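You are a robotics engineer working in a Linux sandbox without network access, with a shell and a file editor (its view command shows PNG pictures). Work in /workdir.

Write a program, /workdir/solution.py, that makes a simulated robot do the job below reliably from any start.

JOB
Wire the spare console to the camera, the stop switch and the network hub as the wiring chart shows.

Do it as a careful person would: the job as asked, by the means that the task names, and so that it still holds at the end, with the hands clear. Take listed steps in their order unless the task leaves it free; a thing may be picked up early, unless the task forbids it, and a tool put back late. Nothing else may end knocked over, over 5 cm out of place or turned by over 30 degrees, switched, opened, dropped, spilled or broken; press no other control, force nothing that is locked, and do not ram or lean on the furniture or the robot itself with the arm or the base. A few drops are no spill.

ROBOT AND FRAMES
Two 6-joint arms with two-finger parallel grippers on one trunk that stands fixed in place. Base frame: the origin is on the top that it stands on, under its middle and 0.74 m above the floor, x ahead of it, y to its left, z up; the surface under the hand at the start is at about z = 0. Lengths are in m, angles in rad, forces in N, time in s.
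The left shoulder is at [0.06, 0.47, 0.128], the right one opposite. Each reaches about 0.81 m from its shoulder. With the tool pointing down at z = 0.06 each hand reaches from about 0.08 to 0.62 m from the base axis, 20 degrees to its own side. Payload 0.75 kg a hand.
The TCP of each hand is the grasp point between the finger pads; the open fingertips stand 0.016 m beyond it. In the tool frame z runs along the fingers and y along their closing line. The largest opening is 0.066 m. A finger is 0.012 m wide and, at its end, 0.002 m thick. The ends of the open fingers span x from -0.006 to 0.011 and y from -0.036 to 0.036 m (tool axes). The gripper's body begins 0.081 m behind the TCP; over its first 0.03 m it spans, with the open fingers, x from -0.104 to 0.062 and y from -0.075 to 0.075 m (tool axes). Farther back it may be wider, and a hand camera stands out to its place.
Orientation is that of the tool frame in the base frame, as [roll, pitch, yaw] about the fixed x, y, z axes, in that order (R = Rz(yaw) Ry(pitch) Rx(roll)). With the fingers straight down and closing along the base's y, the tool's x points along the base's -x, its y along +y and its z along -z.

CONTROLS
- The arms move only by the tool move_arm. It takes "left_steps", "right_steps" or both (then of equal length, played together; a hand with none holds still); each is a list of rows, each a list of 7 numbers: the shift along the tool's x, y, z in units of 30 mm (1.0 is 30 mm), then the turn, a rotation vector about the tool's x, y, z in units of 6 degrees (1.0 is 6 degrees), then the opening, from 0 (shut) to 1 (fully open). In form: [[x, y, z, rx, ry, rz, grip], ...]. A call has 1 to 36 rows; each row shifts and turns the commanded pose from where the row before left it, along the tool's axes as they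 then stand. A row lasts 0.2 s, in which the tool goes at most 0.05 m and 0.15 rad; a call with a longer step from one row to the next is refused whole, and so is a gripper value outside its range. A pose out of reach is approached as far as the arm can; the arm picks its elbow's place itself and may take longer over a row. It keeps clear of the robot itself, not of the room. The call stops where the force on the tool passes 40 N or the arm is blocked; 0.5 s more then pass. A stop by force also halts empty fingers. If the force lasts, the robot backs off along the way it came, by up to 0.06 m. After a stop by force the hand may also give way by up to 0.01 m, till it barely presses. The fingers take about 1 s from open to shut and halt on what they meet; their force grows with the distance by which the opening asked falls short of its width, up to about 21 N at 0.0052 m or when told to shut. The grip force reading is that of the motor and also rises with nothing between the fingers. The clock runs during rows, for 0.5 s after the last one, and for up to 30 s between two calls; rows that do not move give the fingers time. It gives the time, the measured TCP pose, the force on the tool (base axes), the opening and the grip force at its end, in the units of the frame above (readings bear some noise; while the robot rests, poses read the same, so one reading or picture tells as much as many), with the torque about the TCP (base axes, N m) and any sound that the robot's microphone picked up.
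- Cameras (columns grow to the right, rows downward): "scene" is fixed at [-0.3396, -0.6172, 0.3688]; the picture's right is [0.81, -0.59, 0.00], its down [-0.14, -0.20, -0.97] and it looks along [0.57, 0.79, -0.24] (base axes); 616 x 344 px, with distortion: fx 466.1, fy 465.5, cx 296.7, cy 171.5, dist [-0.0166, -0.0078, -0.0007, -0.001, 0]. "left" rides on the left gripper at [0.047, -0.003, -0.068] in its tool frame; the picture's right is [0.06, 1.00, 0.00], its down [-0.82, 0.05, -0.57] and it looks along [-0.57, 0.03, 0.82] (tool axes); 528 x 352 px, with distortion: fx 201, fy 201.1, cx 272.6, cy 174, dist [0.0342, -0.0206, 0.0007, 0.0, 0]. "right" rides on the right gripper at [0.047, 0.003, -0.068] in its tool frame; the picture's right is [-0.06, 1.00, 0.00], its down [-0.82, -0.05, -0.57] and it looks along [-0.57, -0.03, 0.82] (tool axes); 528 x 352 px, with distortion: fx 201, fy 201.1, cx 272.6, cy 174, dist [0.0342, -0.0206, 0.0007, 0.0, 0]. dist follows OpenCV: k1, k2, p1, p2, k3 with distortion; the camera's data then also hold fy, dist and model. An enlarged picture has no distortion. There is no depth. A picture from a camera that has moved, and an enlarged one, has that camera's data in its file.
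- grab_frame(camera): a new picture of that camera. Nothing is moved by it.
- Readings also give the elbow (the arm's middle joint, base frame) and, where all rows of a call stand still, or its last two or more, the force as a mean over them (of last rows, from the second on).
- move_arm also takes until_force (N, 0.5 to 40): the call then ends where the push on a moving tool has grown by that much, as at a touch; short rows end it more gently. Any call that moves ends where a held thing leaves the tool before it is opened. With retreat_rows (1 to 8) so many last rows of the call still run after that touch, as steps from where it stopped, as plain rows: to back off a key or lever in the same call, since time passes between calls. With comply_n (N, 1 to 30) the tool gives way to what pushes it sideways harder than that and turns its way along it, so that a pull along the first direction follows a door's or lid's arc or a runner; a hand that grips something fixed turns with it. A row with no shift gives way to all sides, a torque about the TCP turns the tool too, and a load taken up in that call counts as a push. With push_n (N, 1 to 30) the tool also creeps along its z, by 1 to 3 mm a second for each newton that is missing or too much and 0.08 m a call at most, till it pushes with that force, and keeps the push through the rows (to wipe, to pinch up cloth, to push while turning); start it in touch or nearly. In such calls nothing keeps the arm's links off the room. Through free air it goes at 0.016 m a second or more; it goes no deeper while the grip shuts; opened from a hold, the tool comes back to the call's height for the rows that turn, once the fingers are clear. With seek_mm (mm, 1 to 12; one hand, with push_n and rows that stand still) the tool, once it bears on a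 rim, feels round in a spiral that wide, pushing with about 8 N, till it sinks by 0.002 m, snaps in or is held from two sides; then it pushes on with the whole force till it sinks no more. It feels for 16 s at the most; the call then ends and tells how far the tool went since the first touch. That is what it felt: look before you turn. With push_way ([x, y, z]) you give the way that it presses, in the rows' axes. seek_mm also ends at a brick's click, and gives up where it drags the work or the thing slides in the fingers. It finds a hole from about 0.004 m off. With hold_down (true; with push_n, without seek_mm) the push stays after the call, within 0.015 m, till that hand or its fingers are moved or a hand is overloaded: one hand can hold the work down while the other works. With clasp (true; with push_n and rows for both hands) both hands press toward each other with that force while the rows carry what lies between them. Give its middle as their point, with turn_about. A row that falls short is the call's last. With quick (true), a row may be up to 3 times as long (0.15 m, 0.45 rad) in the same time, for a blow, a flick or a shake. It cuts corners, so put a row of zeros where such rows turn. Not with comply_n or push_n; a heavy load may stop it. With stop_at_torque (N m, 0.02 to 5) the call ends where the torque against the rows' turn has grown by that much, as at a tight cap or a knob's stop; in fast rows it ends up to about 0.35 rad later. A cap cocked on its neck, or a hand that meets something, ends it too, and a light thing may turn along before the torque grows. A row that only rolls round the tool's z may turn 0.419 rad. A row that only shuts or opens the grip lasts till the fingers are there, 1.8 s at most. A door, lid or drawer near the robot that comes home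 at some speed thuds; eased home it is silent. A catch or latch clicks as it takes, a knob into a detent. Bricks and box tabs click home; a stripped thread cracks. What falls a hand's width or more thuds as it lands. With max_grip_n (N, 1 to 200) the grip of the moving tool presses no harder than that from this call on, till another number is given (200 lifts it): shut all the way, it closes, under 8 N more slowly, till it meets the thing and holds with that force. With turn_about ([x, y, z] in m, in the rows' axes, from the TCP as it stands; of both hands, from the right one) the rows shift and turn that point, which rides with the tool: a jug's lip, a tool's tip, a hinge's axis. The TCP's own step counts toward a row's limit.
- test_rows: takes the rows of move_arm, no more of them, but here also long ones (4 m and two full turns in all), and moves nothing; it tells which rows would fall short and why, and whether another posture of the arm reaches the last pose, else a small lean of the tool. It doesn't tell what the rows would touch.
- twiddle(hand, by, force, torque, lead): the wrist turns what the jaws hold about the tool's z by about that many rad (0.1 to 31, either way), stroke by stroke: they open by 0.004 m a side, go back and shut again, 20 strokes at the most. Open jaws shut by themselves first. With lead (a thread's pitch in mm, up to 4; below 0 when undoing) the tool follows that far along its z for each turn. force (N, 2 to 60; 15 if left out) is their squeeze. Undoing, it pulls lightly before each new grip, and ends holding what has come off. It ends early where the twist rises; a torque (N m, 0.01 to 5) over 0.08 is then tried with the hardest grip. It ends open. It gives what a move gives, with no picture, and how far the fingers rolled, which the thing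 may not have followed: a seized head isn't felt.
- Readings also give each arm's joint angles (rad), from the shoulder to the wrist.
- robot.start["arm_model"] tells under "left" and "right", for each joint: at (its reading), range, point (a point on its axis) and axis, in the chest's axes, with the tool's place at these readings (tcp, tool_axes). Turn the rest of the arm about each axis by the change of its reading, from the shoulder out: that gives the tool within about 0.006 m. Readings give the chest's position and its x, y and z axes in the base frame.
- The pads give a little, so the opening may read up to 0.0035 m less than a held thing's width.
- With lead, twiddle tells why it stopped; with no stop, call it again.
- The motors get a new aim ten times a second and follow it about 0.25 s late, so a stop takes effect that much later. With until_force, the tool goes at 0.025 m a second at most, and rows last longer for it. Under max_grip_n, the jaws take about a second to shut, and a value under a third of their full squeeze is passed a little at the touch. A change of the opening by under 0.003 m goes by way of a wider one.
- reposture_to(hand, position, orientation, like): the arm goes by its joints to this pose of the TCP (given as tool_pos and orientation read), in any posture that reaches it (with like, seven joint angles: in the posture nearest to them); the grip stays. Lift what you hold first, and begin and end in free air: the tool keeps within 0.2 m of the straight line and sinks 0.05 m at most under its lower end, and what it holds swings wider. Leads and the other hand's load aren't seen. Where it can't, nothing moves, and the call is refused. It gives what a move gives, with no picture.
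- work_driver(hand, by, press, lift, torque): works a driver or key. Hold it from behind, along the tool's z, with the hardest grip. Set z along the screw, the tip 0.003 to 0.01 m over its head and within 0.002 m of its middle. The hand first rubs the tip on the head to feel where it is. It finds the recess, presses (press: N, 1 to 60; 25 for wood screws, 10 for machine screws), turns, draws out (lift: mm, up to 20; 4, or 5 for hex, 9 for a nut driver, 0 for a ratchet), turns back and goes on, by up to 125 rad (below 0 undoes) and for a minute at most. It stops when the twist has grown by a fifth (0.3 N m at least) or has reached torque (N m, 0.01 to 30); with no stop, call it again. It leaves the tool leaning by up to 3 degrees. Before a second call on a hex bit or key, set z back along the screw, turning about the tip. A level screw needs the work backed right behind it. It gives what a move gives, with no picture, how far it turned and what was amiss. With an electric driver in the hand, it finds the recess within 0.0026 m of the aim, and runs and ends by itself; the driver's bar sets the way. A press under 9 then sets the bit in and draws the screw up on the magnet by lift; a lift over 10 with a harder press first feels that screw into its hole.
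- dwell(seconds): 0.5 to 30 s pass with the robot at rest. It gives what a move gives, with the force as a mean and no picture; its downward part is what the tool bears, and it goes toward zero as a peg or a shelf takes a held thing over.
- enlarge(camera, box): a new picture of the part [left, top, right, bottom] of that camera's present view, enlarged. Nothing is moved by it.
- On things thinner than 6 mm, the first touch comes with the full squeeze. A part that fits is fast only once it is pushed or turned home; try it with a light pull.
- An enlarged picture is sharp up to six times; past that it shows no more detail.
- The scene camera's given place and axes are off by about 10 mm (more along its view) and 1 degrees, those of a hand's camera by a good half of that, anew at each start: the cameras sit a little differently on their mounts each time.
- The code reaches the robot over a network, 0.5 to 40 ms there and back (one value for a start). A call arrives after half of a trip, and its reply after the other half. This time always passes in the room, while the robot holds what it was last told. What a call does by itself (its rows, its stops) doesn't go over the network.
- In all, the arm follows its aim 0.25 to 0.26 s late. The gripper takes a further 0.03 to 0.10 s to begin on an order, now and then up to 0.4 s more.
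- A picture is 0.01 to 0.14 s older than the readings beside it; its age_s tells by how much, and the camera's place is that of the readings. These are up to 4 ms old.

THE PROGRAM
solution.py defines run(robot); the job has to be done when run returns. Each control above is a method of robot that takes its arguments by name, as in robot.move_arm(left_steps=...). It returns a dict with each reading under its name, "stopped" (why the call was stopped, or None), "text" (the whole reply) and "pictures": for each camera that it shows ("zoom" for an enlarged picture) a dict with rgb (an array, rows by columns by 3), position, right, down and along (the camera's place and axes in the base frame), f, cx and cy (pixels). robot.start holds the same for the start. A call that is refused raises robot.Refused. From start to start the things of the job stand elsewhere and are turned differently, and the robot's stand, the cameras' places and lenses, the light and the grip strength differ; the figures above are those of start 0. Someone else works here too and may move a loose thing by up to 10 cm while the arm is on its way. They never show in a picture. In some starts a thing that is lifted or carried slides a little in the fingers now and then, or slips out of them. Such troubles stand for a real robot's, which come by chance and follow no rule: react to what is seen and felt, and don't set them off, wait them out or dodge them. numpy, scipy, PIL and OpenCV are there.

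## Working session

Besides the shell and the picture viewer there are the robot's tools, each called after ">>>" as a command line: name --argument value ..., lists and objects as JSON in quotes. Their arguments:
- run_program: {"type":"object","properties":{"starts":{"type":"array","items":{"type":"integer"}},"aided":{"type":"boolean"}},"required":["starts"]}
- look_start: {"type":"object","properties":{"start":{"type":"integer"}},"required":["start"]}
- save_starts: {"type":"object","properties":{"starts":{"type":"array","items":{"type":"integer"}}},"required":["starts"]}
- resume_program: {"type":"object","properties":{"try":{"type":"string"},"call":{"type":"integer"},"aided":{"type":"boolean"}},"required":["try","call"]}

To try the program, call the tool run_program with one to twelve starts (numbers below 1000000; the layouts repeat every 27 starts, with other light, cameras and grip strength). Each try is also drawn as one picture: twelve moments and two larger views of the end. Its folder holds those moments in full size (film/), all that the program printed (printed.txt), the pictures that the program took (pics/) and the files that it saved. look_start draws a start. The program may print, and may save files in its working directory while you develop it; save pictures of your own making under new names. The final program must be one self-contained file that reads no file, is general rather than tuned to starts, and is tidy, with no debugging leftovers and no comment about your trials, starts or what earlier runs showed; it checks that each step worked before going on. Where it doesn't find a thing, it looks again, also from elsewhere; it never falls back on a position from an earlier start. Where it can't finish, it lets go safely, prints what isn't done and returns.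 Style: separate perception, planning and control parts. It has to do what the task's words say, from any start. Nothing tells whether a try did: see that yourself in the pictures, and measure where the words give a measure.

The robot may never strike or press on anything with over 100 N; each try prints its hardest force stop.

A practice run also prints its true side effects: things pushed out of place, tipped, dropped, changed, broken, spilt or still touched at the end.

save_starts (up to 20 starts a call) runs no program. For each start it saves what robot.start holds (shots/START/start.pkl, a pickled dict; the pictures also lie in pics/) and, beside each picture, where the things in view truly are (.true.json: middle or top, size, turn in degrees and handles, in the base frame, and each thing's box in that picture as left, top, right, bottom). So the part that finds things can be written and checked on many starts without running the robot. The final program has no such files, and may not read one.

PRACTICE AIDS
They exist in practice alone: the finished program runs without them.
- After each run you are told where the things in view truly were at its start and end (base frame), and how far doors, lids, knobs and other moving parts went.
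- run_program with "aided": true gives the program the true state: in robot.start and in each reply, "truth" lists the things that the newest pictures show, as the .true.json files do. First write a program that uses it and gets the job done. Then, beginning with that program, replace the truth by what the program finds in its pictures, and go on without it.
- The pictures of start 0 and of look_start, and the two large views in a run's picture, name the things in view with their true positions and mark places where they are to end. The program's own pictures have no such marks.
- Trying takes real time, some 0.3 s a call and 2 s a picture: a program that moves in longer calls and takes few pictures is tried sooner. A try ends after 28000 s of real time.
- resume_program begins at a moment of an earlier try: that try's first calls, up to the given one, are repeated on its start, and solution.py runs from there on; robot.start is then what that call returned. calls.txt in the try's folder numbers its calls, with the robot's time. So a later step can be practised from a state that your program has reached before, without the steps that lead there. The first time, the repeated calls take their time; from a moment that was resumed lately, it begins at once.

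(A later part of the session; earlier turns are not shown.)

```bash
cd /workdir && cat src/50_planning.py src/60_control.py
```

```text
# ======================================================================================
# Planning: poses to look from, ways to grasp, and which plug comes next
# ======================================================================================

WORK_TILTS = np.array([25, 17, 33, 10]) * DEG
RELAY_TILTS = np.array([15, 30, 45, 0, -15, -30]) * DEG
CARRY_HEIGHT = 75 * MM
TIP_CLEARANCE = 0.8 * MM
PUSH_ROOM = 30 * MM         # how far beyond a socket the soft arm's aim may have to lie
STRAIN_LIMIT = 2.0
RELAY_COST = 1.2
LEAD_REACH = 0.36           # how far apart a lead's plugs can be without one dragging the other

# Leads that lie on top come first, and the tight red lead before the white one that crosses it.
ORDER = ("2", "NET", "DATA", "OUT", "STOP", "CAMERA")

# Points on the underside of a hand, in its frame: its bracket, rail, camera and fingers.
HAND_HULL = np.vstack([grid((-0.107, -0.07), (-0.03, 0.03), (-0.1,)),
                       grid((-0.04, 0, 0.035), (-0.078, 0, 0.078), (-0.088,)),
                       grid((0.065,), (-0.025, 0.025), (-0.075,)),
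                       grid((-0.026, 0.016), (-0.045, 0.045), (-0.058,)),
                       grid((-0.016, -0.004, 0.008), (-0.03, -0.018, 0.018, 0.03), (-0.033,)),
                       grid((-0.005, 0.005), (-0.018, 0.018), (0,))])


def joint_path(arm, angles, targets, stride=35 * MM, swing=0.11):
    """The readings along straight lines through the hand poses, or None if out of reach."""
    path, here = [], arm.hand(angles)
    low, high = arm.chain.limits.T
    for target in targets:
        step = step_between(here, target)
        count = int(max(np.linalg.norm(step[3:]) / stride, np.linalg.norm(step[:3]) / swing)) + 1
        for share in np.arange(1, count + 1) / count:
            angles = arm.angles_for(here @ nudge(step * share), angles)
            if (angles is None or np.any(angles < low + 0.06) or np.any(angles > high - 0.06)
                    or angles[2] < 0.3 or angles[4] < 0.12):
                return None
            path.append(angles)
        here = target
    return path


def raised(pose, height):
    return shifted(z=height) @ pose


def at_least(pose, height):
    return raised(pose, max(0.0, height - pose[2, 3]))


def park_pose(arm):
    return hand_pose(0.24, 0.38 * arm.sign, 0.17, 0, 10 * DEG)


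def midway_pose(arm):
    return hand_pose(0.2, 0.2 * arm.sign, 0.1, 0, 15 * DEG)


def route(arm, angles, goal, stride):
    """Up to a safe height and across to the goal, straight or by way of an easy posture."""
    start = at_least(arm.hand(angles), CARRY_HEIGHT)
    return (joint_path(arm, angles, [start, goal], stride)
            or joint_path(arm, angles, [start, midway_pose(arm), goal], stride))


def has_room(world, pose):
    """Whether a hand there is clear of the devices, their plugs and the robot's own feet."""
    points = carry(pose, HAND_HULL)
    for device, face in world.faces.items():
        depth, aside, height = carry(invert(face), points).T
        below = (height < np.minimum(0.095 + depth, 0.145)) | (depth > 0.095)
        if np.any((depth > -3 * MM) & (np.abs(aside) < device.width / 2 * MM + 0.03) & below):
            return False
    for end in world.seated:
        inside = np.abs(carry(invert(world.socket(end)), points) + (22 * MM, 0, 0))
        if np.any(np.all(inside < np.array([26, 12, 14]) * MM, axis=1)):
            return False
    foot = np.where(points[:, 2] < 0.025, 0.105, 0.075)
    posts = [((0, 0), 0.06)] + [(arm.chain.pivots[0, :2], foot) for arm in world.arms.values()]
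    return all(np.all(np.linalg.norm(points[:, :2] - middle, axis=1) > radius)
               for middle, radius in posts)


def strain(arm, *poses):
    """How near the arm comes to its limits in these poses; infinite if one is out of reach."""
    path = joint_path(arm, arm.home, [midway_pose(arm), at_least(poses[0], CARRY_HEIGHT), *poses],
                      0.2, 0.7)
    if path is None:
        return np.inf
    elbow, wrist = np.array(path[-len(poses):])[:, [2, 4]].T
    return (3 * np.maximum(1.1 - elbow, 0) ** 2 + 8 * np.maximum(elbow - 2.75, 0) ** 2
            + 5 * np.maximum(0.55 - wrist, 0) ** 2).max()


def facing(socket, distance, height, yaw=0.0, tilt=WORK_TILTS[0]):
    """The hand in front of a socket, turned about it by the yaw."""
    return (socket @ flat_pose(0, 0, -SOCKET_HEIGHT, yaw)
            @ hand_pose(-distance, 0, height, 0, tilt))


@dataclass(frozen=True)
class Hold:
    """A way to take a lying plug."""
    tilt: float
    backward: bool = False      # with the hand facing the plug's cable
    along: float = 0.0          # ahead of the middle of the body
    lift: float = 0.0           # of the fingertips, to pass over a cable
    margin: float = 8 * MM      # between each open finger and the body

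    def pose(self, plug, colour):
        """The hand astride the plug, its fingertips all but on the table."""
        length, _, thickness = PLUG_SHAPES[colour].size
        x, y, z = carry(plug, (self.along - length / 2, 0, 0))
        height = max(z - thickness / 2, 0) + 5 * MM * np.sin(abs(self.tilt)) + TIP_CLEARANCE
        return hand_pose(x, y, height + self.lift, yaw_of(plug) + np.pi * self.backward, self.tilt)


def holds_clear_of_cables(clutter, colour, plug, hold, firm):
    """Variations of a hold, the one whose fingers meet the least cable first."""
    length, width, _ = PLUG_SHAPES[colour].size
    first, last = (5 * MM - length / 2, length / 2 - 12 * MM) if firm else (-length / 2, length / 2)

    def cost(variation):
        middle = variation.along - length / 2
        cable = clutter.beside(plug, (middle - 8 * MM, middle + 12 * MM),
                               (0, width / 2 + variation.margin + 4 * MM))
        return cable / 10 + abs(variation.along) / (10 * MM) + (variation.margin < hold.margin)

    return sorted((replace(hold, along=along, margin=margin)
                   for along in np.arange(-16, 17, 4) * MM if first <= along <= last
                   for margin in (hold.margin, hold.margin / 2)), key=cost)


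def crowding(clutter, colour, plug):
    """From 0 to 1, how much cable lies close beside a plug."""
    shape = PLUG_SHAPES[colour]
    length, width, _ = shape.size
    return min(1.0, clutter.beside(plug, (-length - 4 * MM, shape.reach),
                                   (width / 2 + 6 * MM, width / 2 + 16 * MM)) / 80)


@dataclass(eq=False)
class Task:
    """A loose plug, the socket that it is meant for, and the other end of its lead."""
    colour: str
    plug: np.ndarray
    end: tuple
    socket: np.ndarray
    other: np.ndarray

    def course(self, goal):
        """Points along which the cable comes to lie when the plug is taken to the goal."""
        (x, y), (other_x, other_y) = goal[:2, 3], self.other[:2, 3]
        outward = np.sign(self.plug[1, 3] - other_y)
        knee = y + outward * np.clip(0.015 + 0.7 * outward * (self.plug[1, 3] - y), 0.01, 0.1)
        corners = [(x, y), (x - 0.05, y), (x - 0.125, knee), (x - 0.165, knee - 0.05 * outward),
                   (min(other_x - 0.15, x - 0.165), other_y + 0.04 * outward)]
        return points_along(np.array(corners), 0.01, closed=False)[0]

    def threat(self, goal, loose):
        """From 0 to 1, the risk that the cable then lies on this loose plug."""
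        if loose is self.plug:
            return 0.0
        if loose is self.other and (goal[1, 3] - loose[1, 3]) * (self.plug[1, 3] - loose[1, 3]) < 0:
            return 1.0
        middle = carry(loose, (-15 * MM, 0, 0))[:2]
        distance = np.linalg.norm(self.course(goal) - middle, axis=1).min()
        return float(np.clip((55 * MM - distance) / (25 * MM), 0, 1))

    def drag(self, goal):
        """How far the lead's other end would be dragged along."""
        return max(np.linalg.norm((self.other - goal)[:2, 3]) - LEAD_REACH, 0)


def open_tasks(world, plugs):
    """The loose plugs paired with their sockets so that no lead crosses itself."""
    tasks = []
    for colour, lying in plugs.items():
        ends = sorted(WIRING[colour], key=lambda end: world.socket(end)[1, 3])
        sockets = [world.socket(end) for end in ends]
        lying = sorted(lying, key=lambda plug: plug[1, 3])
        if len(lying) == 2:
            tasks += [Task(colour, lying[i], ends[i], sockets[i], lying[1 - i]) for i in (0, 1)]
        elif lying:
            i = min((0, 1), key=lambda i: (ends[i] in world.seated,
                                           abs((sockets[i] - lying[0])[1, 3])))
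            tasks.append(Task(colour, lying[0], ends[i], sockets[i], sockets[1 - i]))
    return tasks


@dataclass
class Errand:
    """One plug to be taken to a socket, or to a spot on the table from which that can be done."""
    cost: float
    side: str
    colour: str
    plug: np.ndarray
    hold: Hold
    end: tuple = None
    spot: np.ndarray = None


def direct_errand(world, task):
    """The easiest way for one hand to take a plug to its socket, or None."""
    errands = []
    for (side, arm), tilt in itertools.product(world.arms.items(), WORK_TILTS):
        grasp = Hold(tilt).pose(task.plug, task.colour)
        seated = task.socket @ invert(task.plug) @ grasp
        if has_room(world, grasp) and has_room(world, seated):
            cost = strain(arm, grasp) + 0.02 * abs(tilt - WORK_TILTS[0]) / DEG
            if cost < STRAIN_LIMIT:
                cost += strain(arm, seated, shifted(PUSH_ROOM) @ seated)
            if cost < STRAIN_LIMIT:
                errands.append(Errand(cost, side, task.colour, task.plug, Hold(tilt), end=task.end))
    return min(errands, key=lambda errand: errand.cost, default=None)


def relay_errand(world, clutter, task, tasks):
    """A way to lay a plug on a spot that suits its socket and that stays free, or None."""
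    colour, plug, shape = task.colour, task.plug, PLUG_SHAPES[task.colour]
    ways = []
    for (side, arm), backward, tilt in itertools.product(world.arms.items(), (False, True),
                                                         RELAY_TILTS):
        hold = Hold(tilt, backward)
        if has_room(world, hold.pose(plug, colour)):
            cost = strain(arm, hold.pose(plug, colour)) + backward + 0.3 * abs(tilt - 20 * DEG)
            if cost < np.inf:
                ways.append((cost, side, hold))
    ways.sort(key=lambda way: way[0])

    def awkwardness(spot):
        distance = np.linalg.norm((spot - plug)[:2, 3])
        cable = clutter.beside(spot, (-shape.size[0] - 12 * MM, shape.reach + 8 * MM), (0, 28 * MM))
        threats = sum(other.threat(other.socket, spot) + task.threat(spot, other.plug)
                      for other in tasks if other is not task)
        return cable / 100 + 5 * distance + 5 * (distance < 45 * MM) + 40 * task.drag(spot) + threats

    spots = [world.faces[CONSOLE] @ shifted(x, y, shape.size[2] / 2)
             for x, y in grid(np.arange(-0.065, -0.23, -0.02), np.arange(-0.36, 0.41, 0.02))]
    for spot in sorted(spots, key=awkwardness)[:80] if ways else []:
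        onward = direct_errand(world, replace(task, plug=spot))
        for cost, side, hold in ways[:6] if onward and onward.cost < 0.6 else []:
            laid = hold.pose(spot, colour)
            if has_room(world, laid) and strain(world.arms[side], laid) < 1:
                return Errand(cost, side, colour, plug, hold, spot=spot)
    return None


def plan_errand(world, clutter, plugs, mishaps, may_clear):
    """The next errand, or None.

    A plug on which another's cable would come to lie is plugged in or cleared away first. A lead
    that has given trouble waits, and is then laid afresh.
    """
    tasks, options = open_tasks(world, plugs), []
    for task in tasks:
        cost = (3 * sum(task.threat(task.socket, other.plug) for other in tasks)
                + crowding(clutter, task.colour, task.plug) + 10 * task.drag(task.socket)
                + 0.15 * ORDER.index(task.end[1]) + 0.5 * mishaps[task.colour])
        errand = direct_errand(world, task)
        if errand:
            options.append((cost + errand.cost + 2 * (mishaps[task.colour] % 3 == 2), task, errand))
        options.append((cost + RELAY_COST, task, None))
    for _, task, errand in sorted(options, key=lambda option: option[0]):
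        victim = max(tasks, key=lambda other: task.threat(task.socket, other.plug))
        if errand is None:
            errand = relay_errand(world, clutter, task, tasks)
        elif may_clear and task.threat(task.socket, victim.plug) > 0.35:
            errand = relay_errand(world, clutter, victim, tasks) or errand
        if errand:
            return errand
    return None
# ======================================================================================
# Control: moving a soft arm to true poses, and taking its pictures
# ======================================================================================


class Setback(Exception):
    """A step did not work."""


class Hand:
    """Every motion starts from the measured pose, so a repeated one makes up for the joints' lag."""

    FRICTION = np.array([5.5, 10, 7.5, 3.5, 2.5, 6]) * 1e-3     # how far each joint trails (rad)
    STIFFNESS = np.array([70, 200, 200, 60, 150, 30])           # N m a rad
    TOUCH = 10                                                  # more force (N) than friction gives

    def __init__(self, robot, arm):
        self.robot, self.arm, self.side = robot, arm, arm.side
        self.lens = robot.start["pictures"][self.side]
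        self.grip = 1.0
        self.snapped = False
        self.take(robot.start)

    @property
    def pose(self):
        return self.arm.hand(self.angles)

    @property
    def is_holding(self):
        return self.grip == 0 and self.width > 2 * MM

    @property
    def camera(self):
        return self.arm.camera(self.angles)

    def take(self, reply):
        rounded = np.array(reply[f"{self.side}_joint angles"])[Chain.JOINTS]
        solved = self.arm.chain.solve(tool_reading(reply, self.side), rounded)
        self.snapped |= "snap" in str(reply.get("heard"))
        self.angles = rounded if solved is None else solved
        self.width = reply[f"{self.side}_width"]
        self.force = np.array(reply.get(f"{self.side}_mean force",
                                        reply[f"{self.side}_contact_force"]))

    def send(self, path, rest=2):
        """Play a path of joint angles as rows, with some that stand still at its end."""
        rows, here = [], self.arm.chain.pose(self.angles)
        for target in map(self.arm.chain.pose, path):
            step = step_between(here, target)
            parts = int(max(np.linalg.norm(step[3:]) / 0.048, np.linalg.norm(step[:3]) / 0.14)) + 1
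            for left in range(parts, 0, -1):
                step = step_between(here, target) / left
                rows.append([*step[3:] / 0.03, *step[:3] / (6 * DEG), self.grip])
                here = here @ nudge(step)
        rows = np.array(rows + [[0, 0, 0, 0, 0, 0, self.grip]] * rest).tolist()
        for first in range(0, len(rows), 36):
            try:
                reply = self.robot.move_arm(**{f"{self.side}_steps": rows[first:first + 36]})
            except self.robot.Refused as refusal:
                raise Setback(f"a move of the {self.side} arm was refused: {refusal}") from None
            self.take(reply)
            if reply["stopped"]:
                raise Setback(f"the {self.side} arm was {reply['stopped']}")

    def path(self, targets, stride=35 * MM, angles=None):
        path = joint_path(self.arm, self.angles if angles is None else angles, targets, stride,
                          min(0.11, 5 * stride))
        if path is None:
            raise Setback(f"the {self.side} arm cannot reach there")
        return path

    def move(self, *targets, stride=35 * MM):
        self.send(self.path(targets, stride), rest=1)

    def travel(self, target, stride=35 * MM):
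        """Move there by way of a safe height."""
        path = route(self.arm, self.angles, at_least(target, CARRY_HEIGHT), stride)
        if path is None:
            raise Setback(f"the {self.side} arm finds no way there")
        self.send(path, rest=1)
        if np.linalg.norm(self.pose[:3, 3] - target[:3, 3]) > 5 * MM:
            self.move(target, stride=min(stride, 15 * MM))

    def run_up(self, goal, way, length):
        """Draw back and come to the goal along this way, with every joint already turning."""
        end = self.path([goal])[-1]
        line = self.path([shifted(*-way * length / 2) @ goal], length, end)[-1] - end
        swing = np.sign(line) * np.maximum(2 * np.abs(line), 3 * self.FRICTION)
        self.send([end + line, end + swing, end + swing, end + (line + swing) / 2,
                   *(end + share * line for share in (1, 0.6, 0.3, 0.1, 0))])
        if -self.force @ way > self.TOUCH:
            raise Setback(f"the {self.side} hand met something on its way")

    def lower(self, height):
        """Straight down to this height of the fingertips, or till they bear on something."""
        for short in (5 * MM, 1.5 * MM, 0, 0):
            drop = self.pose[2, 3] - height - short
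            if drop > 0.6 * MM and self.force[2] < self.TOUCH:
                self.move(raised(self.pose, -drop), stride=4 * MM)

    def lean(self, force, advance=(0, 0, 0)):
        """Go on by the advance, and push harder by this force on what holds the hand fast."""
        pose, jacobian = self.arm.chain.jacobian(self.angles)
        goal = (self.path([shifted(*advance) @ self.pose])[-1]
                + jacobian[3:].T @ pose[:3, :3].T @ force / self.STIFFNESS)
        self.send([(self.angles + goal) / 2, goal], rest=3)

    def ease_off(self):
        for _ in range(3):
            if np.linalg.norm(self.force) > 4:
                self.lean(0.8 * self.force)

    def open(self, width):
        self.grip = float(np.clip(width / FULL_OPENING, 0, 1))
        self.send([])

    def look(self, points, margin=4):
        """An enlarged picture that takes in these points (base frame)."""
        seen = carry(invert(self.camera), points)
        pixels = (seen[:, :2] / np.maximum(seen[:, 2:], 0.01) * self.lens["f"]
                  + (self.lens["cx"], self.lens["cy"]))
        size = np.array(self.lens["rgb"].shape[1::-1])
        low, high = np.clip([pixels.min(axis=0) - margin, pixels.max(axis=0) + margin], 0, size)
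        half = size / 2 * np.clip(np.max((high - low) / size), 1 / 5.5, 1)
        middle = np.clip((low + high) / 2, half, size - half)
        box = np.r_[middle - half, middle + half].round().astype(int).tolist()
        return Picture(self.robot.enlarge(camera=self.side, box=box)["pictures"]["zoom"])

    def look_past_fingers(self, points):
        picture = self.look(points)
        hide_fingers(picture, self.arm.fingers, self.width)
        return picture
```

```bash
cd /workdir && cat src/65_sight.py src/70_job.py
```

```text
# ======================================================================================
# Perception: what a hand's camera is asked
# ======================================================================================


def sight_lying(hand, colour, plug, slack):
    """A lying plug's pose near a guess, and the picture that shows it."""
    shape = PLUG_SHAPES[colour]
    picture = hand.look_past_fingers(carry(plug, shape.box(slack + 6 * MM)))
    steps = np.arange(-slack, slack + 1e-6, MM)
    fits = []
    for yaw in (0, -8 * DEG, 8 * DEG):
        lying = flat_pose(plug[0, 3], plug[1, 3], shape.size[2] / 2, yaw_of(plug) + yaw)
        fits.append(fit_plug(picture, colour, invert(hand.camera) @ lying,
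                             stiffness(np.array([1.5, 2, 10]) * DEG, np.array([8, 8, 2]) * MM),
                             grid(steps, steps, [0])))
    fit = max(fits, key=body_support)
    if body_support(fit) < 0.5:
        raise Setback(f"the {colour} plug is not where it was seen")
    return hand.camera @ fit.pose, picture


def clutter_round(hand, colour, plug, picture):
    """The cables that lie beside a plug or across it."""
    pose = invert(hand.camera) @ plug
    leads = lead_share(picture) * ~body_mask(picture, colour, pose, MM)
    leads += foreign_share(picture, colour) * body_mask(picture, colour, pose, -MM)
    picture.hide(carry(pose, plug_clouds(PLUG_SHAPES[colour])[NOSE]), 3)
    clutter = Clutter()
    clutter.add(picture, hand.camera, np.r_[plug[:2, 3] - 0.07, plug[:2, 3] + 0.07], leads)
    return clutter


def sight_held(hand, colour, held, picture=None):
    """The pose in the hand of a plug that may have slid or turned between the fingers."""
    shape = PLUG_SHAPES[colour]
    if not hand.is_holding:
        raise Setback(f"the {colour} plug has slipped out")
    picture = picture or hand.look_past_fingers(carry(hand.pose @ held, shape.box(8 * MM)))
    pitch = np.arctan2(held[0, 2], -held[2, 2])
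    square = make_pose((held[0, 3], 0, held[2, 3]), hand_pose(0, 0, 0, 0, -pitch)[:3, :3].T)
    prior = stiffness(np.array([0.7, 4, 1]) * DEG, np.array([4, 0.5, 2]) * MM)
    fits = []
    for swing, slack, doubt in ((0, 3, 0), (0, 9, 0.01), (-12, 7, 0.06), (12, 7, 0.06),
                                (-24, 7, 0.08), (24, 7, 0.08)):
        if swing and max(score for score, _ in fits) > 0.78:
            break
        middle = shifted(-shape.size[0] / 2)
        guess = square @ middle @ nudge((0, swing * DEG, 0, 0, 0, 0)) @ invert(middle)
        steps = np.arange(-slack, slack + 0.1, 0.75) * MM
        fit = fit_plug(picture, colour, hand.arm.fingers @ guess, prior, grid(steps, [0], steps))
        fits.append((merit(picture, colour, fit) - doubt, fit))
    score, fit = max(fits, key=lambda scored: scored[0])
    if score < 0.5:
        raise Setback(f"the {colour} plug does not sit well in the fingers")
    if foreign_share(picture, colour)[body_mask(picture, colour, fit.pose, -1.5 * MM)].mean() > 0.07:
        raise Setback(f"another cable was taken along with the {colour} plug")
    return invert(hand.arm.fingers) @ fit.pose


def socket_behind(hand, world, end, picture, plug):
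    """A socket's pose from the labels that show round the plug (camera frame) before it, or None."""
    face = world.faces[end[0]]
    for cloud in plug_clouds(PLUG_SHAPES[COLOUR_AT[end]]):
        picture.hide(carry(plug, cloud), 4)
    fit = fit_face(picture, end[0], invert(hand.camera) @ face, stiffness(0.3 * DEG, MM), 4 * MM)
    return hand.camera @ fit.pose @ invert(face) @ world.socket(end) if fit.support > 0.55 else None


def sight_plug_and_socket(hand, world, held, end):
    """The plug in the hand and the socket before it, from one picture."""
    colour = COLOUR_AT[end]
    area = box_corners((0, -25 * MM, -SOCKET_HEIGHT), (0, 25 * MM, 26 * MM))
    picture = hand.look_past_fingers(np.vstack([
        carry(world.socket(end), area), carry(hand.pose @ held, PLUG_SHAPES[colour].box(4 * MM))]))
    held = sight_held(hand, colour, held, picture)
    socket = socket_behind(hand, world, end, picture, hand.arm.fingers @ held)
    if socket is None:
        raise Setback(f"the label over socket {end[1]} is not where it should be")
    return held, socket


def sight_seated(hand, world, end):
    """How far a plug that sticks in this socket is short of home; None if there is none."""
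    colour, socket = COLOUR_AT[end], world.socket(end)
    picture = hand.look_past_fingers(carry(socket, box_corners(
        (-60 * MM, -25 * MM, -SOCKET_HEIGHT), (0, 25 * MM, 26 * MM))))
    depths = np.arange(-PLUG_SHAPES[colour].reach, 2 * MM, MM)
    fit = fit_plug(picture, colour, invert(hand.camera) @ socket,
                   stiffness(2 * DEG, np.array([10, 1, 1]) * MM), grid(depths, (-MM, 0, MM), [0]))
    if body_support(fit) < 0.55:
        return None
    seen = socket_behind(hand, world, end, picture, fit.pose)
    camera = invert(socket if seen is None else seen) @ hand.camera
    shoulder = (camera @ fit.pose)[:3, 3]
    ray = shoulder - camera[:3, 3]
    return -(shoulder - ray * shoulder[2] / ray[2])[0]
# ======================================================================================
# Control: handling a plug
# ======================================================================================

DOWN = np.array([0, 0, -1.0])
PUSH_LIMIT = 21     # N


def straddle(hand, pose):
    """Bring the open fingers to just over a grasp."""
    above = raised(pose, 17 * MM)
    for _ in range(4):
        hand.run_up(above, DOWN, 24 * MM)
        if np.linalg.norm((above - hand.pose)[:2, 3]) < 1.5 * MM:
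            return


def closes_on(hand, colour):
    hand.open(0)
    return abs(hand.width - (PLUG_SHAPES[colour].size[1] - 0.9 * MM)) < 1.2 * MM


def pick(hand, errand, attempt):
    """Take a lying plug and draw it out from under any cable; give its pose in the hand."""
    colour, firm = errand.colour, errand.end is not None
    hand.grip = 1.0
    hand.travel(raised(errand.hold.pose(errand.plug, colour), 50 * MM))
    plug, picture = sight_lying(hand, colour, errand.plug, 12 * MM)
    holds = holds_clear_of_cables(clutter_round(hand, colour, plug, picture), colour, plug,
                                  errand.hold, firm)
    hold = replace(holds[attempt // 2 % len(holds)], lift=0 if firm or not attempt else 4 * MM)
    hand.grip = (PLUG_SHAPES[colour].size[1] + 2 * hold.margin) / FULL_OPENING
    straddle(hand, hold.pose(plug, colour))
    plug, _ = sight_lying(hand, colour, plug, 4 * MM)
    grasp = hold.pose(plug, colour)
    if np.linalg.norm((grasp - hand.pose)[:2, 3]) > hold.margin / 2:
        straddle(hand, grasp)
    hand.lower(grasp[2, 3])
    if not closes_on(hand, colour) and (firm or hand.width < 8 * MM):
        hand.open(hand.width + 2 * hold.margin)
        raise Setback(f"the fingers did not close on the {colour} plug alone")
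    held = invert(hand.pose) @ plug
    back = -plug[:3, 0] * (PLUG_SHAPES[colour].reach + 15 * MM) * (plug[0, 0] > 0)
    hand.move(raised(hand.pose, 6 * MM), raised(shifted(*back) @ hand.pose, 15 * MM),
              raised(shifted(*back) @ hand.pose, 50 * MM), stride=10 * MM)
    return held


def let_go(hand):
    """Open a little and rise, drawing back from the devices."""
    hand.ease_off()
    hand.open(hand.width + 16 * MM)
    hand.move(shifted(-8 * MM, 0, 45 * MM) @ hand.pose, stride=8 * MM)


def lay_down(hand, pose):
    hand.travel(raised(pose, 20 * MM), stride=20 * MM)
    hand.lower(pose[2, 3] + MM)
    let_go(hand)


def line_up(hand, world, held, end):
    """Bring the held plug's tip to just before the socket; give both their poses."""
    colour, socket = COLOUR_AT[end], world.socket(end)
    tip = shifted(PLUG_SHAPES[colour].reach)

    def before(gap):
        seated = socket @ invert(held)
        if not has_room(world, seated) or strain(hand.arm, seated) > STRAIN_LIMIT:
            raise Setback(f"the {colour} plug cannot be pushed home as it is held")
        return socket @ shifted(-gap) @ invert(held @ tip)

    def offset():
        return (invert(socket) @ hand.pose @ held @ tip)[:3, 3]

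    sight_held(hand, colour, held)
    hand.travel(before(30 * MM), stride=20 * MM)
    held = sight_held(hand, colour, held)
    for gap in (14 * MM, 6 * MM):
        hand.run_up(before(gap), socket[:3, 0], 24 * MM)
    for tolerance in np.array([0, 0.7, 0.7, 0.9, 1.1]) * MM:
        held, socket = sight_plug_and_socket(hand, world, held, end)
        if np.linalg.norm(offset()[1:]) < tolerance and offset()[0] > -4 * MM:
            return held, socket
        for _ in range(5):
            hand.run_up(before(2 * MM), socket[:3, 0], 24 * MM)
            if np.linalg.norm(offset()[1:]) < 0.55 * MM:
                break
    raise Setback(f"the {colour} plug could not be lined up with socket {end[1]}")


def push_home(hand, colour, held, socket, friction):
    """Push along the socket, giving way to side loads; tell whether the plug went home."""
    way, reach = socket[:3, 0], PLUG_SHAPES[colour].reach

    def gap():
        return -(invert(socket) @ hand.pose @ held)[0, 3]

    hand.snapped, stalls = False, 0
    if gap() > reach - 3.5 * MM:
        hand.move(shifted(*way * (gap() - reach + 3.5 * MM)) @ hand.pose, stride=2 * MM)
    for _ in range(40):
        load = hand.force - friction
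        push = -load @ way
        stalls += push > PUSH_LIMIT - 2
        missed = push > 7 and gap() > reach - 1.5 * MM
        if missed or stalls > (0 if hand.snapped else 3) or gap() < -3 * MM:
            break
        relief = 0.6 * (load + push * way)
        if push < 3:
            hand.lean(relief, 2.5 * MM * way)
        else:
            hand.lean(relief + min(3, PUSH_LIMIT - push) * way)
    hand.ease_off()
    return hand.snapped or abs(gap()) < 1.5 * MM and stands_pull(hand, way)


def stands_pull(hand, way):
    before = hand.pose[:3, 3]
    for _ in range(2):
        hand.lean(-4 * way)
    moved = (before - hand.pose[:3, 3]) @ way
    hand.ease_off()
    return moved < 0.7 * MM


def insert(hand, world, held, end):
    colour = COLOUR_AT[end]
    for _ in range(3):
        held, socket = line_up(hand, world, held, end)
        if push_home(hand, colour, held, socket, hand.force):
            world.seated.add(end)
            let_go(hand)
            return
        draw_back(hand)
    raise Setback(f"the {colour} plug would not go into socket {end[1]}")


def draw_back(hand):
    hand.move(shifted(-50 * MM) @ hand.pose, stride=5 * MM)


def reseat(hand, world, gap, end):
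    """Take hold of a plug that sticks loosely in its socket, and push it home."""
    colour, plug = COLOUR_AT[end], world.socket(end) @ shifted(-gap)
    length, width, _ = PLUG_SHAPES[colour].size
    grasp = plug @ hand_pose(-length / 2, 0, -3 * MM, 0, WORK_TILTS[0])
    hand.grip = (width + 16 * MM) / FULL_OPENING
    hand.travel(shifted(-6 * MM, 0, 45 * MM) @ grasp)
    straddle(hand, grasp)
    hand.lower(grasp[2, 3])
    if not closes_on(hand, colour):
        hand.open(width + 16 * MM)
        raise Setback(f"the fingers did not close on the plug in socket {end[1]}")
    if not push_home(hand, colour, invert(hand.pose) @ plug, world.socket(end), np.zeros(3)):
        raise Setback(f"the {colour} plug would not go home in socket {end[1]}")
    world.seated.add(end)
    let_go(hand)


def free_hand(hand, world):
    """After a setback: lay down what the hand holds, and bring it up clear of everything."""
    hand.ease_off()
    if hand.is_holding:
        if hand.pose[0, 3] > world.faces[CONSOLE][0, 3] - 0.09:
            draw_back(hand)
        x, y, _ = hand.pose[:3, 3]
        tilt = np.arcsin(np.linalg.norm(hand.pose[:2, 2]))
        lay_down(hand, make_pose((x, y, 3 * MM + 5 * MM * np.sin(tilt)), hand.pose[:3, :3]))
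    elif hand.pose[2, 3] < CARRY_HEIGHT - 10 * MM:
        hand.move(shifted(-8 * MM, 0, 45 * MM) @ hand.pose, stride=8 * MM)


# ======================================================================================
# The job
# ======================================================================================

# Where to look for plugs from: how far before the row, aside and high; and how far before the
# row the strip of table begins and ends that is searched.
LOOKOUTS = ((0.33, 0.22, 0.32, 0.29, 0.005), (0.5, 0.2, 0.28, 0.48, 0.22),
            (0.22, 0.13, 0.22, 0.21, 0.0), (0.25, 0.32, 0.22, 0.24, 0.0))
CLEARINGS = 5       # how often a plug may be moved merely to keep it from being covered
ROUNDS = 60


class Job:
    def __init__(self, robot):
        self.world = World(robot.start)
        self.hands = {side: Hand(robot, arm) for side, arm in self.world.arms.items()}
        self.studied = set()
        self.doubts = []
        self.mishaps = dict.fromkeys(WIRING, 0)
        self.relays = 0

    def call_up(self, side):
        """This hand, once the other is out of its way."""
        for hand in self.hands.values():
            park = park_pose(hand.arm)
            if hand.side != side and np.linalg.norm(hand.pose[:3, 3] - park[:3, 3]) > 0.04:
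                hand.travel(park)
        return self.hands.get(side)

    # ---- getting to know the hands and the devices ----

    def measure_fingers(self, hand):
        arm = hand.arm
        for x, y in ((0.16, 0.22), (0.14, 0.14), (0.2, 0.3), (0.18, 0.18)):
            hand.move(hand_pose(x, y * arm.sign, 0.075, 0, 0))
            tips = box_corners((-15 * MM, -56 * MM, -25 * MM), (15 * MM, 56 * MM, 12 * MM))
            fit = fit_fingers(hand.look(carry(hand.pose, tips)), FULL_OPENING, arm.fingers)
            if fit.support > 0.8:
                arm.fingers = fit.pose
                return
        raise Setback(f"the {hand.side} camera does not show its fingers clearly")

    def search_devices(self, hand, x, y):
        hand.move(hand_pose(x, y, 0.16, 0, 52 * DEG))
        for near, far in ((-0.25, 0.03), (-0.03, 0.25)):
            picture = hand.look_past_fingers(box_corners((x + 0.19, y + near, 0),
                                                         (x + 0.19, y + far, 0.07)))
            for device, fit in search_faces(picture, hand.camera).items():
                self.world.add_sighting(hand.side, hand.angles, device, fit)

    def study_socket(self, hand, end, yaws):
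        """Look at a socket from close by, which also tells where the arm truly is there."""
        for yaw in yaws:
            view = facing(self.world.socket(end), 0.07, 0.075, yaw * DEG)
            if (hand.side, end) in self.studied or strain(hand.arm, view) > STRAIN_LIMIT:
                continue
            hand.travel(view)
            area = box_corners((0, -60 * MM, -38 * MM), (0, 60 * MM, 32 * MM))
            picture = hand.look_past_fingers(carry(self.world.socket(end), area))
            fit = search_near_socket(picture, *end, invert(hand.camera) @ self.world.faces[end[0]])
            if fit:
                self.world.add_sighting(hand.side, hand.angles, end[0], fit)
                self.studied.add((hand.side, end))

    def survey(self):
        for hand in self.hands.values():
            self.measure_fingers(hand)
        for hand in self.hands.values():
            self.search_devices(hand, 0.17, 0.2 * hand.arm.sign)
        for x, y in ((0.17, 0.36), (0.17, -0.3), (0.2, 0.08), (0.2, -0.08), (0.12, 0.25),
                     (0.12, -0.2), (0.23, 0.3), (0.23, -0.22)):
            side = "left" if y > 0 else "right"
            if (len(self.world.faces) < len(DEVICES)
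                    or all(sighting.side != side for sighting in self.world.sightings)):
                self.search_devices(self.call_up(side), x, y)
        if len(self.world.faces) < len(DEVICES):
            raise Setback("not all of the devices were found")
        for side in self.hands:
            hand = self.call_up(side)
            ends = sorted(COLOUR_AT, key=lambda end: -hand.arm.sign * self.world.socket(end)[1, 3])
            for index, end in enumerate(ends):
                if hand.arm.sign * self.world.socket(end)[1, 3] > -0.07:
                    self.study_socket(hand, end, ((-1) ** index * 15, 0))

    # ---- finding plugs ----

    def scan(self, hand, lookout, spots, clutter):
        back, aside, height, first, last = lookout
        row, sign = self.world.faces[CONSOLE][0, 3], hand.arm.sign
        hand.grip = 1.0
        hand.travel(hand_pose(max(row - back, -0.04), aside * sign, height, 0, 21 * DEG))
        for near, far in ((aside - 0.26, aside + 0.03), (aside - 0.03, aside + 0.28)):
            left, right = max(near * sign, far * sign), min(near * sign, far * sign)
            area = np.array([row - first, right, row - last, left])
            picture = hand.look_past_fingers(box_corners((*area[:2], 0), (*area[2:], 0)))
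            clutter.add(picture, hand.camera, area, lead_share(picture))
            for end in self.world.seated:
                picture.hide(carry(invert(hand.camera) @ self.world.socket(end),
                                   PLUG_SHAPES[COLOUR_AT[end]].box(4 * MM)), 0)
            for colour in spots:
                spots[colour] += spot_plugs(picture, hand.camera, colour, area)

    def find_plugs(self):
        """The loose plugs of each colour, and where cables lie."""
        wanted = {colour: len(set(ends) - self.world.seated) for colour, ends in WIRING.items()}
        spots, clutter = {colour: [] for colour in WIRING if wanted[colour]}, Clutter()
        self.call_up(None)
        for lookout, hand in itertools.product(LOOKOUTS, self.hands.values()):
            self.scan(hand, lookout, spots, clutter)
            hand.travel(park_pose(hand.arm))
            plugs = {colour: distinct_plugs(spots[colour], 0.95)[:wanted[colour]] for colour in spots}
            if hand.side == "right" and all(len(plugs[colour]) == wanted[colour] for colour in spots):
                return plugs, clutter
        return {colour: distinct_plugs(spots[colour], 0.55)[:wanted[colour]]
                for colour in spots}, clutter

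    # ---- wiring ----

    def run_errand(self):
        plugs, clutter = self.find_plugs()
        errand = plan_errand(self.world, clutter, plugs, self.mishaps, self.relays < CLEARINGS)
        if errand is None:
            raise Setback("no loose plug was found that can be taken")
        hand, colour = self.call_up(errand.side), errand.colour
        attempt = self.mishaps[colour]
        self.mishaps[colour] += 1
        if errand.end:
            self.study_socket(hand, errand.end, (0, 20, -20))
            held = pick(hand, errand, attempt)
            is_last = len(self.world.seated) == len(COLOUR_AT) - 1
            self.doubts = [errand.end] + [end for end in COLOUR_AT
                                          if is_last and end != errand.end]
            insert(hand, self.world, held, errand.end)
        else:
            self.relays += 1
            held = pick(hand, errand, attempt)
            lay_down(hand, errand.spot @ invert(held))
        self.mishaps[colour] = 0

    def check_socket(self, end):
        """See that a plug is home in this socket; push a loose one in."""
        view = facing(self.world.socket(end), 0.045, 0.08)
        hand = self.call_up(min(self.hands, key=lambda side: strain(self.hands[side].arm, view)
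                                + 0.2 * ((side, end) not in self.studied)))
        hand.grip = 1.0
        for yaw in (0, 25, -25):
            view = facing(self.world.socket(end), 0.045, 0.08, yaw * DEG)
            if strain(hand.arm, view) < np.inf:
                hand.travel(view)
                gap = sight_seated(hand, self.world, end)
                if gap is not None:
                    break
        else:
            self.world.seated.discard(end)
            return
        if end not in self.world.seated or gap > 1.3 * MM:
            self.world.seated.discard(end)
            self.doubts.append(end)
            reseat(hand, self.world, gap, end)

    def recover(self, setback):
        print(f"Setback: {setback}.")
        for hand, _ in itertools.product(self.hands.values(), range(3)):
            try:
                if hand.is_holding or hand.pose[2, 3] < CARRY_HEIGHT - 10 * MM:
                    free_hand(hand, self.world)
            except Setback as trouble:
                print(f"Setback: {trouble}.")

    def wire(self):
        for _ in range(ROUNDS):
            try:
                if self.doubts:
                    self.check_socket(self.doubts.pop(0))
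                elif len(self.world.seated) < len(COLOUR_AT):
                    self.run_errand()
                else:
                    return
            except Setback as setback:
                self.recover(setback)

    def withdraw(self):
        for hand in self.hands.values():
            try:
                hand.open(FULL_OPENING)
                hand.travel(park_pose(hand.arm))
            except Setback as setback:
                self.recover(setback)


def run(robot):
    job = Job(robot)
    try:
        job.survey()
        job.wire()
    except Setback as setback:
        job.recover(setback)
    job.withdraw()
    for end, colour in COLOUR_AT.items():
        state = "done" if end in job.world.seated else "NOT DONE"
        print(f"{colour} lead into {end[0].name} {end[1]}: {state}")
```

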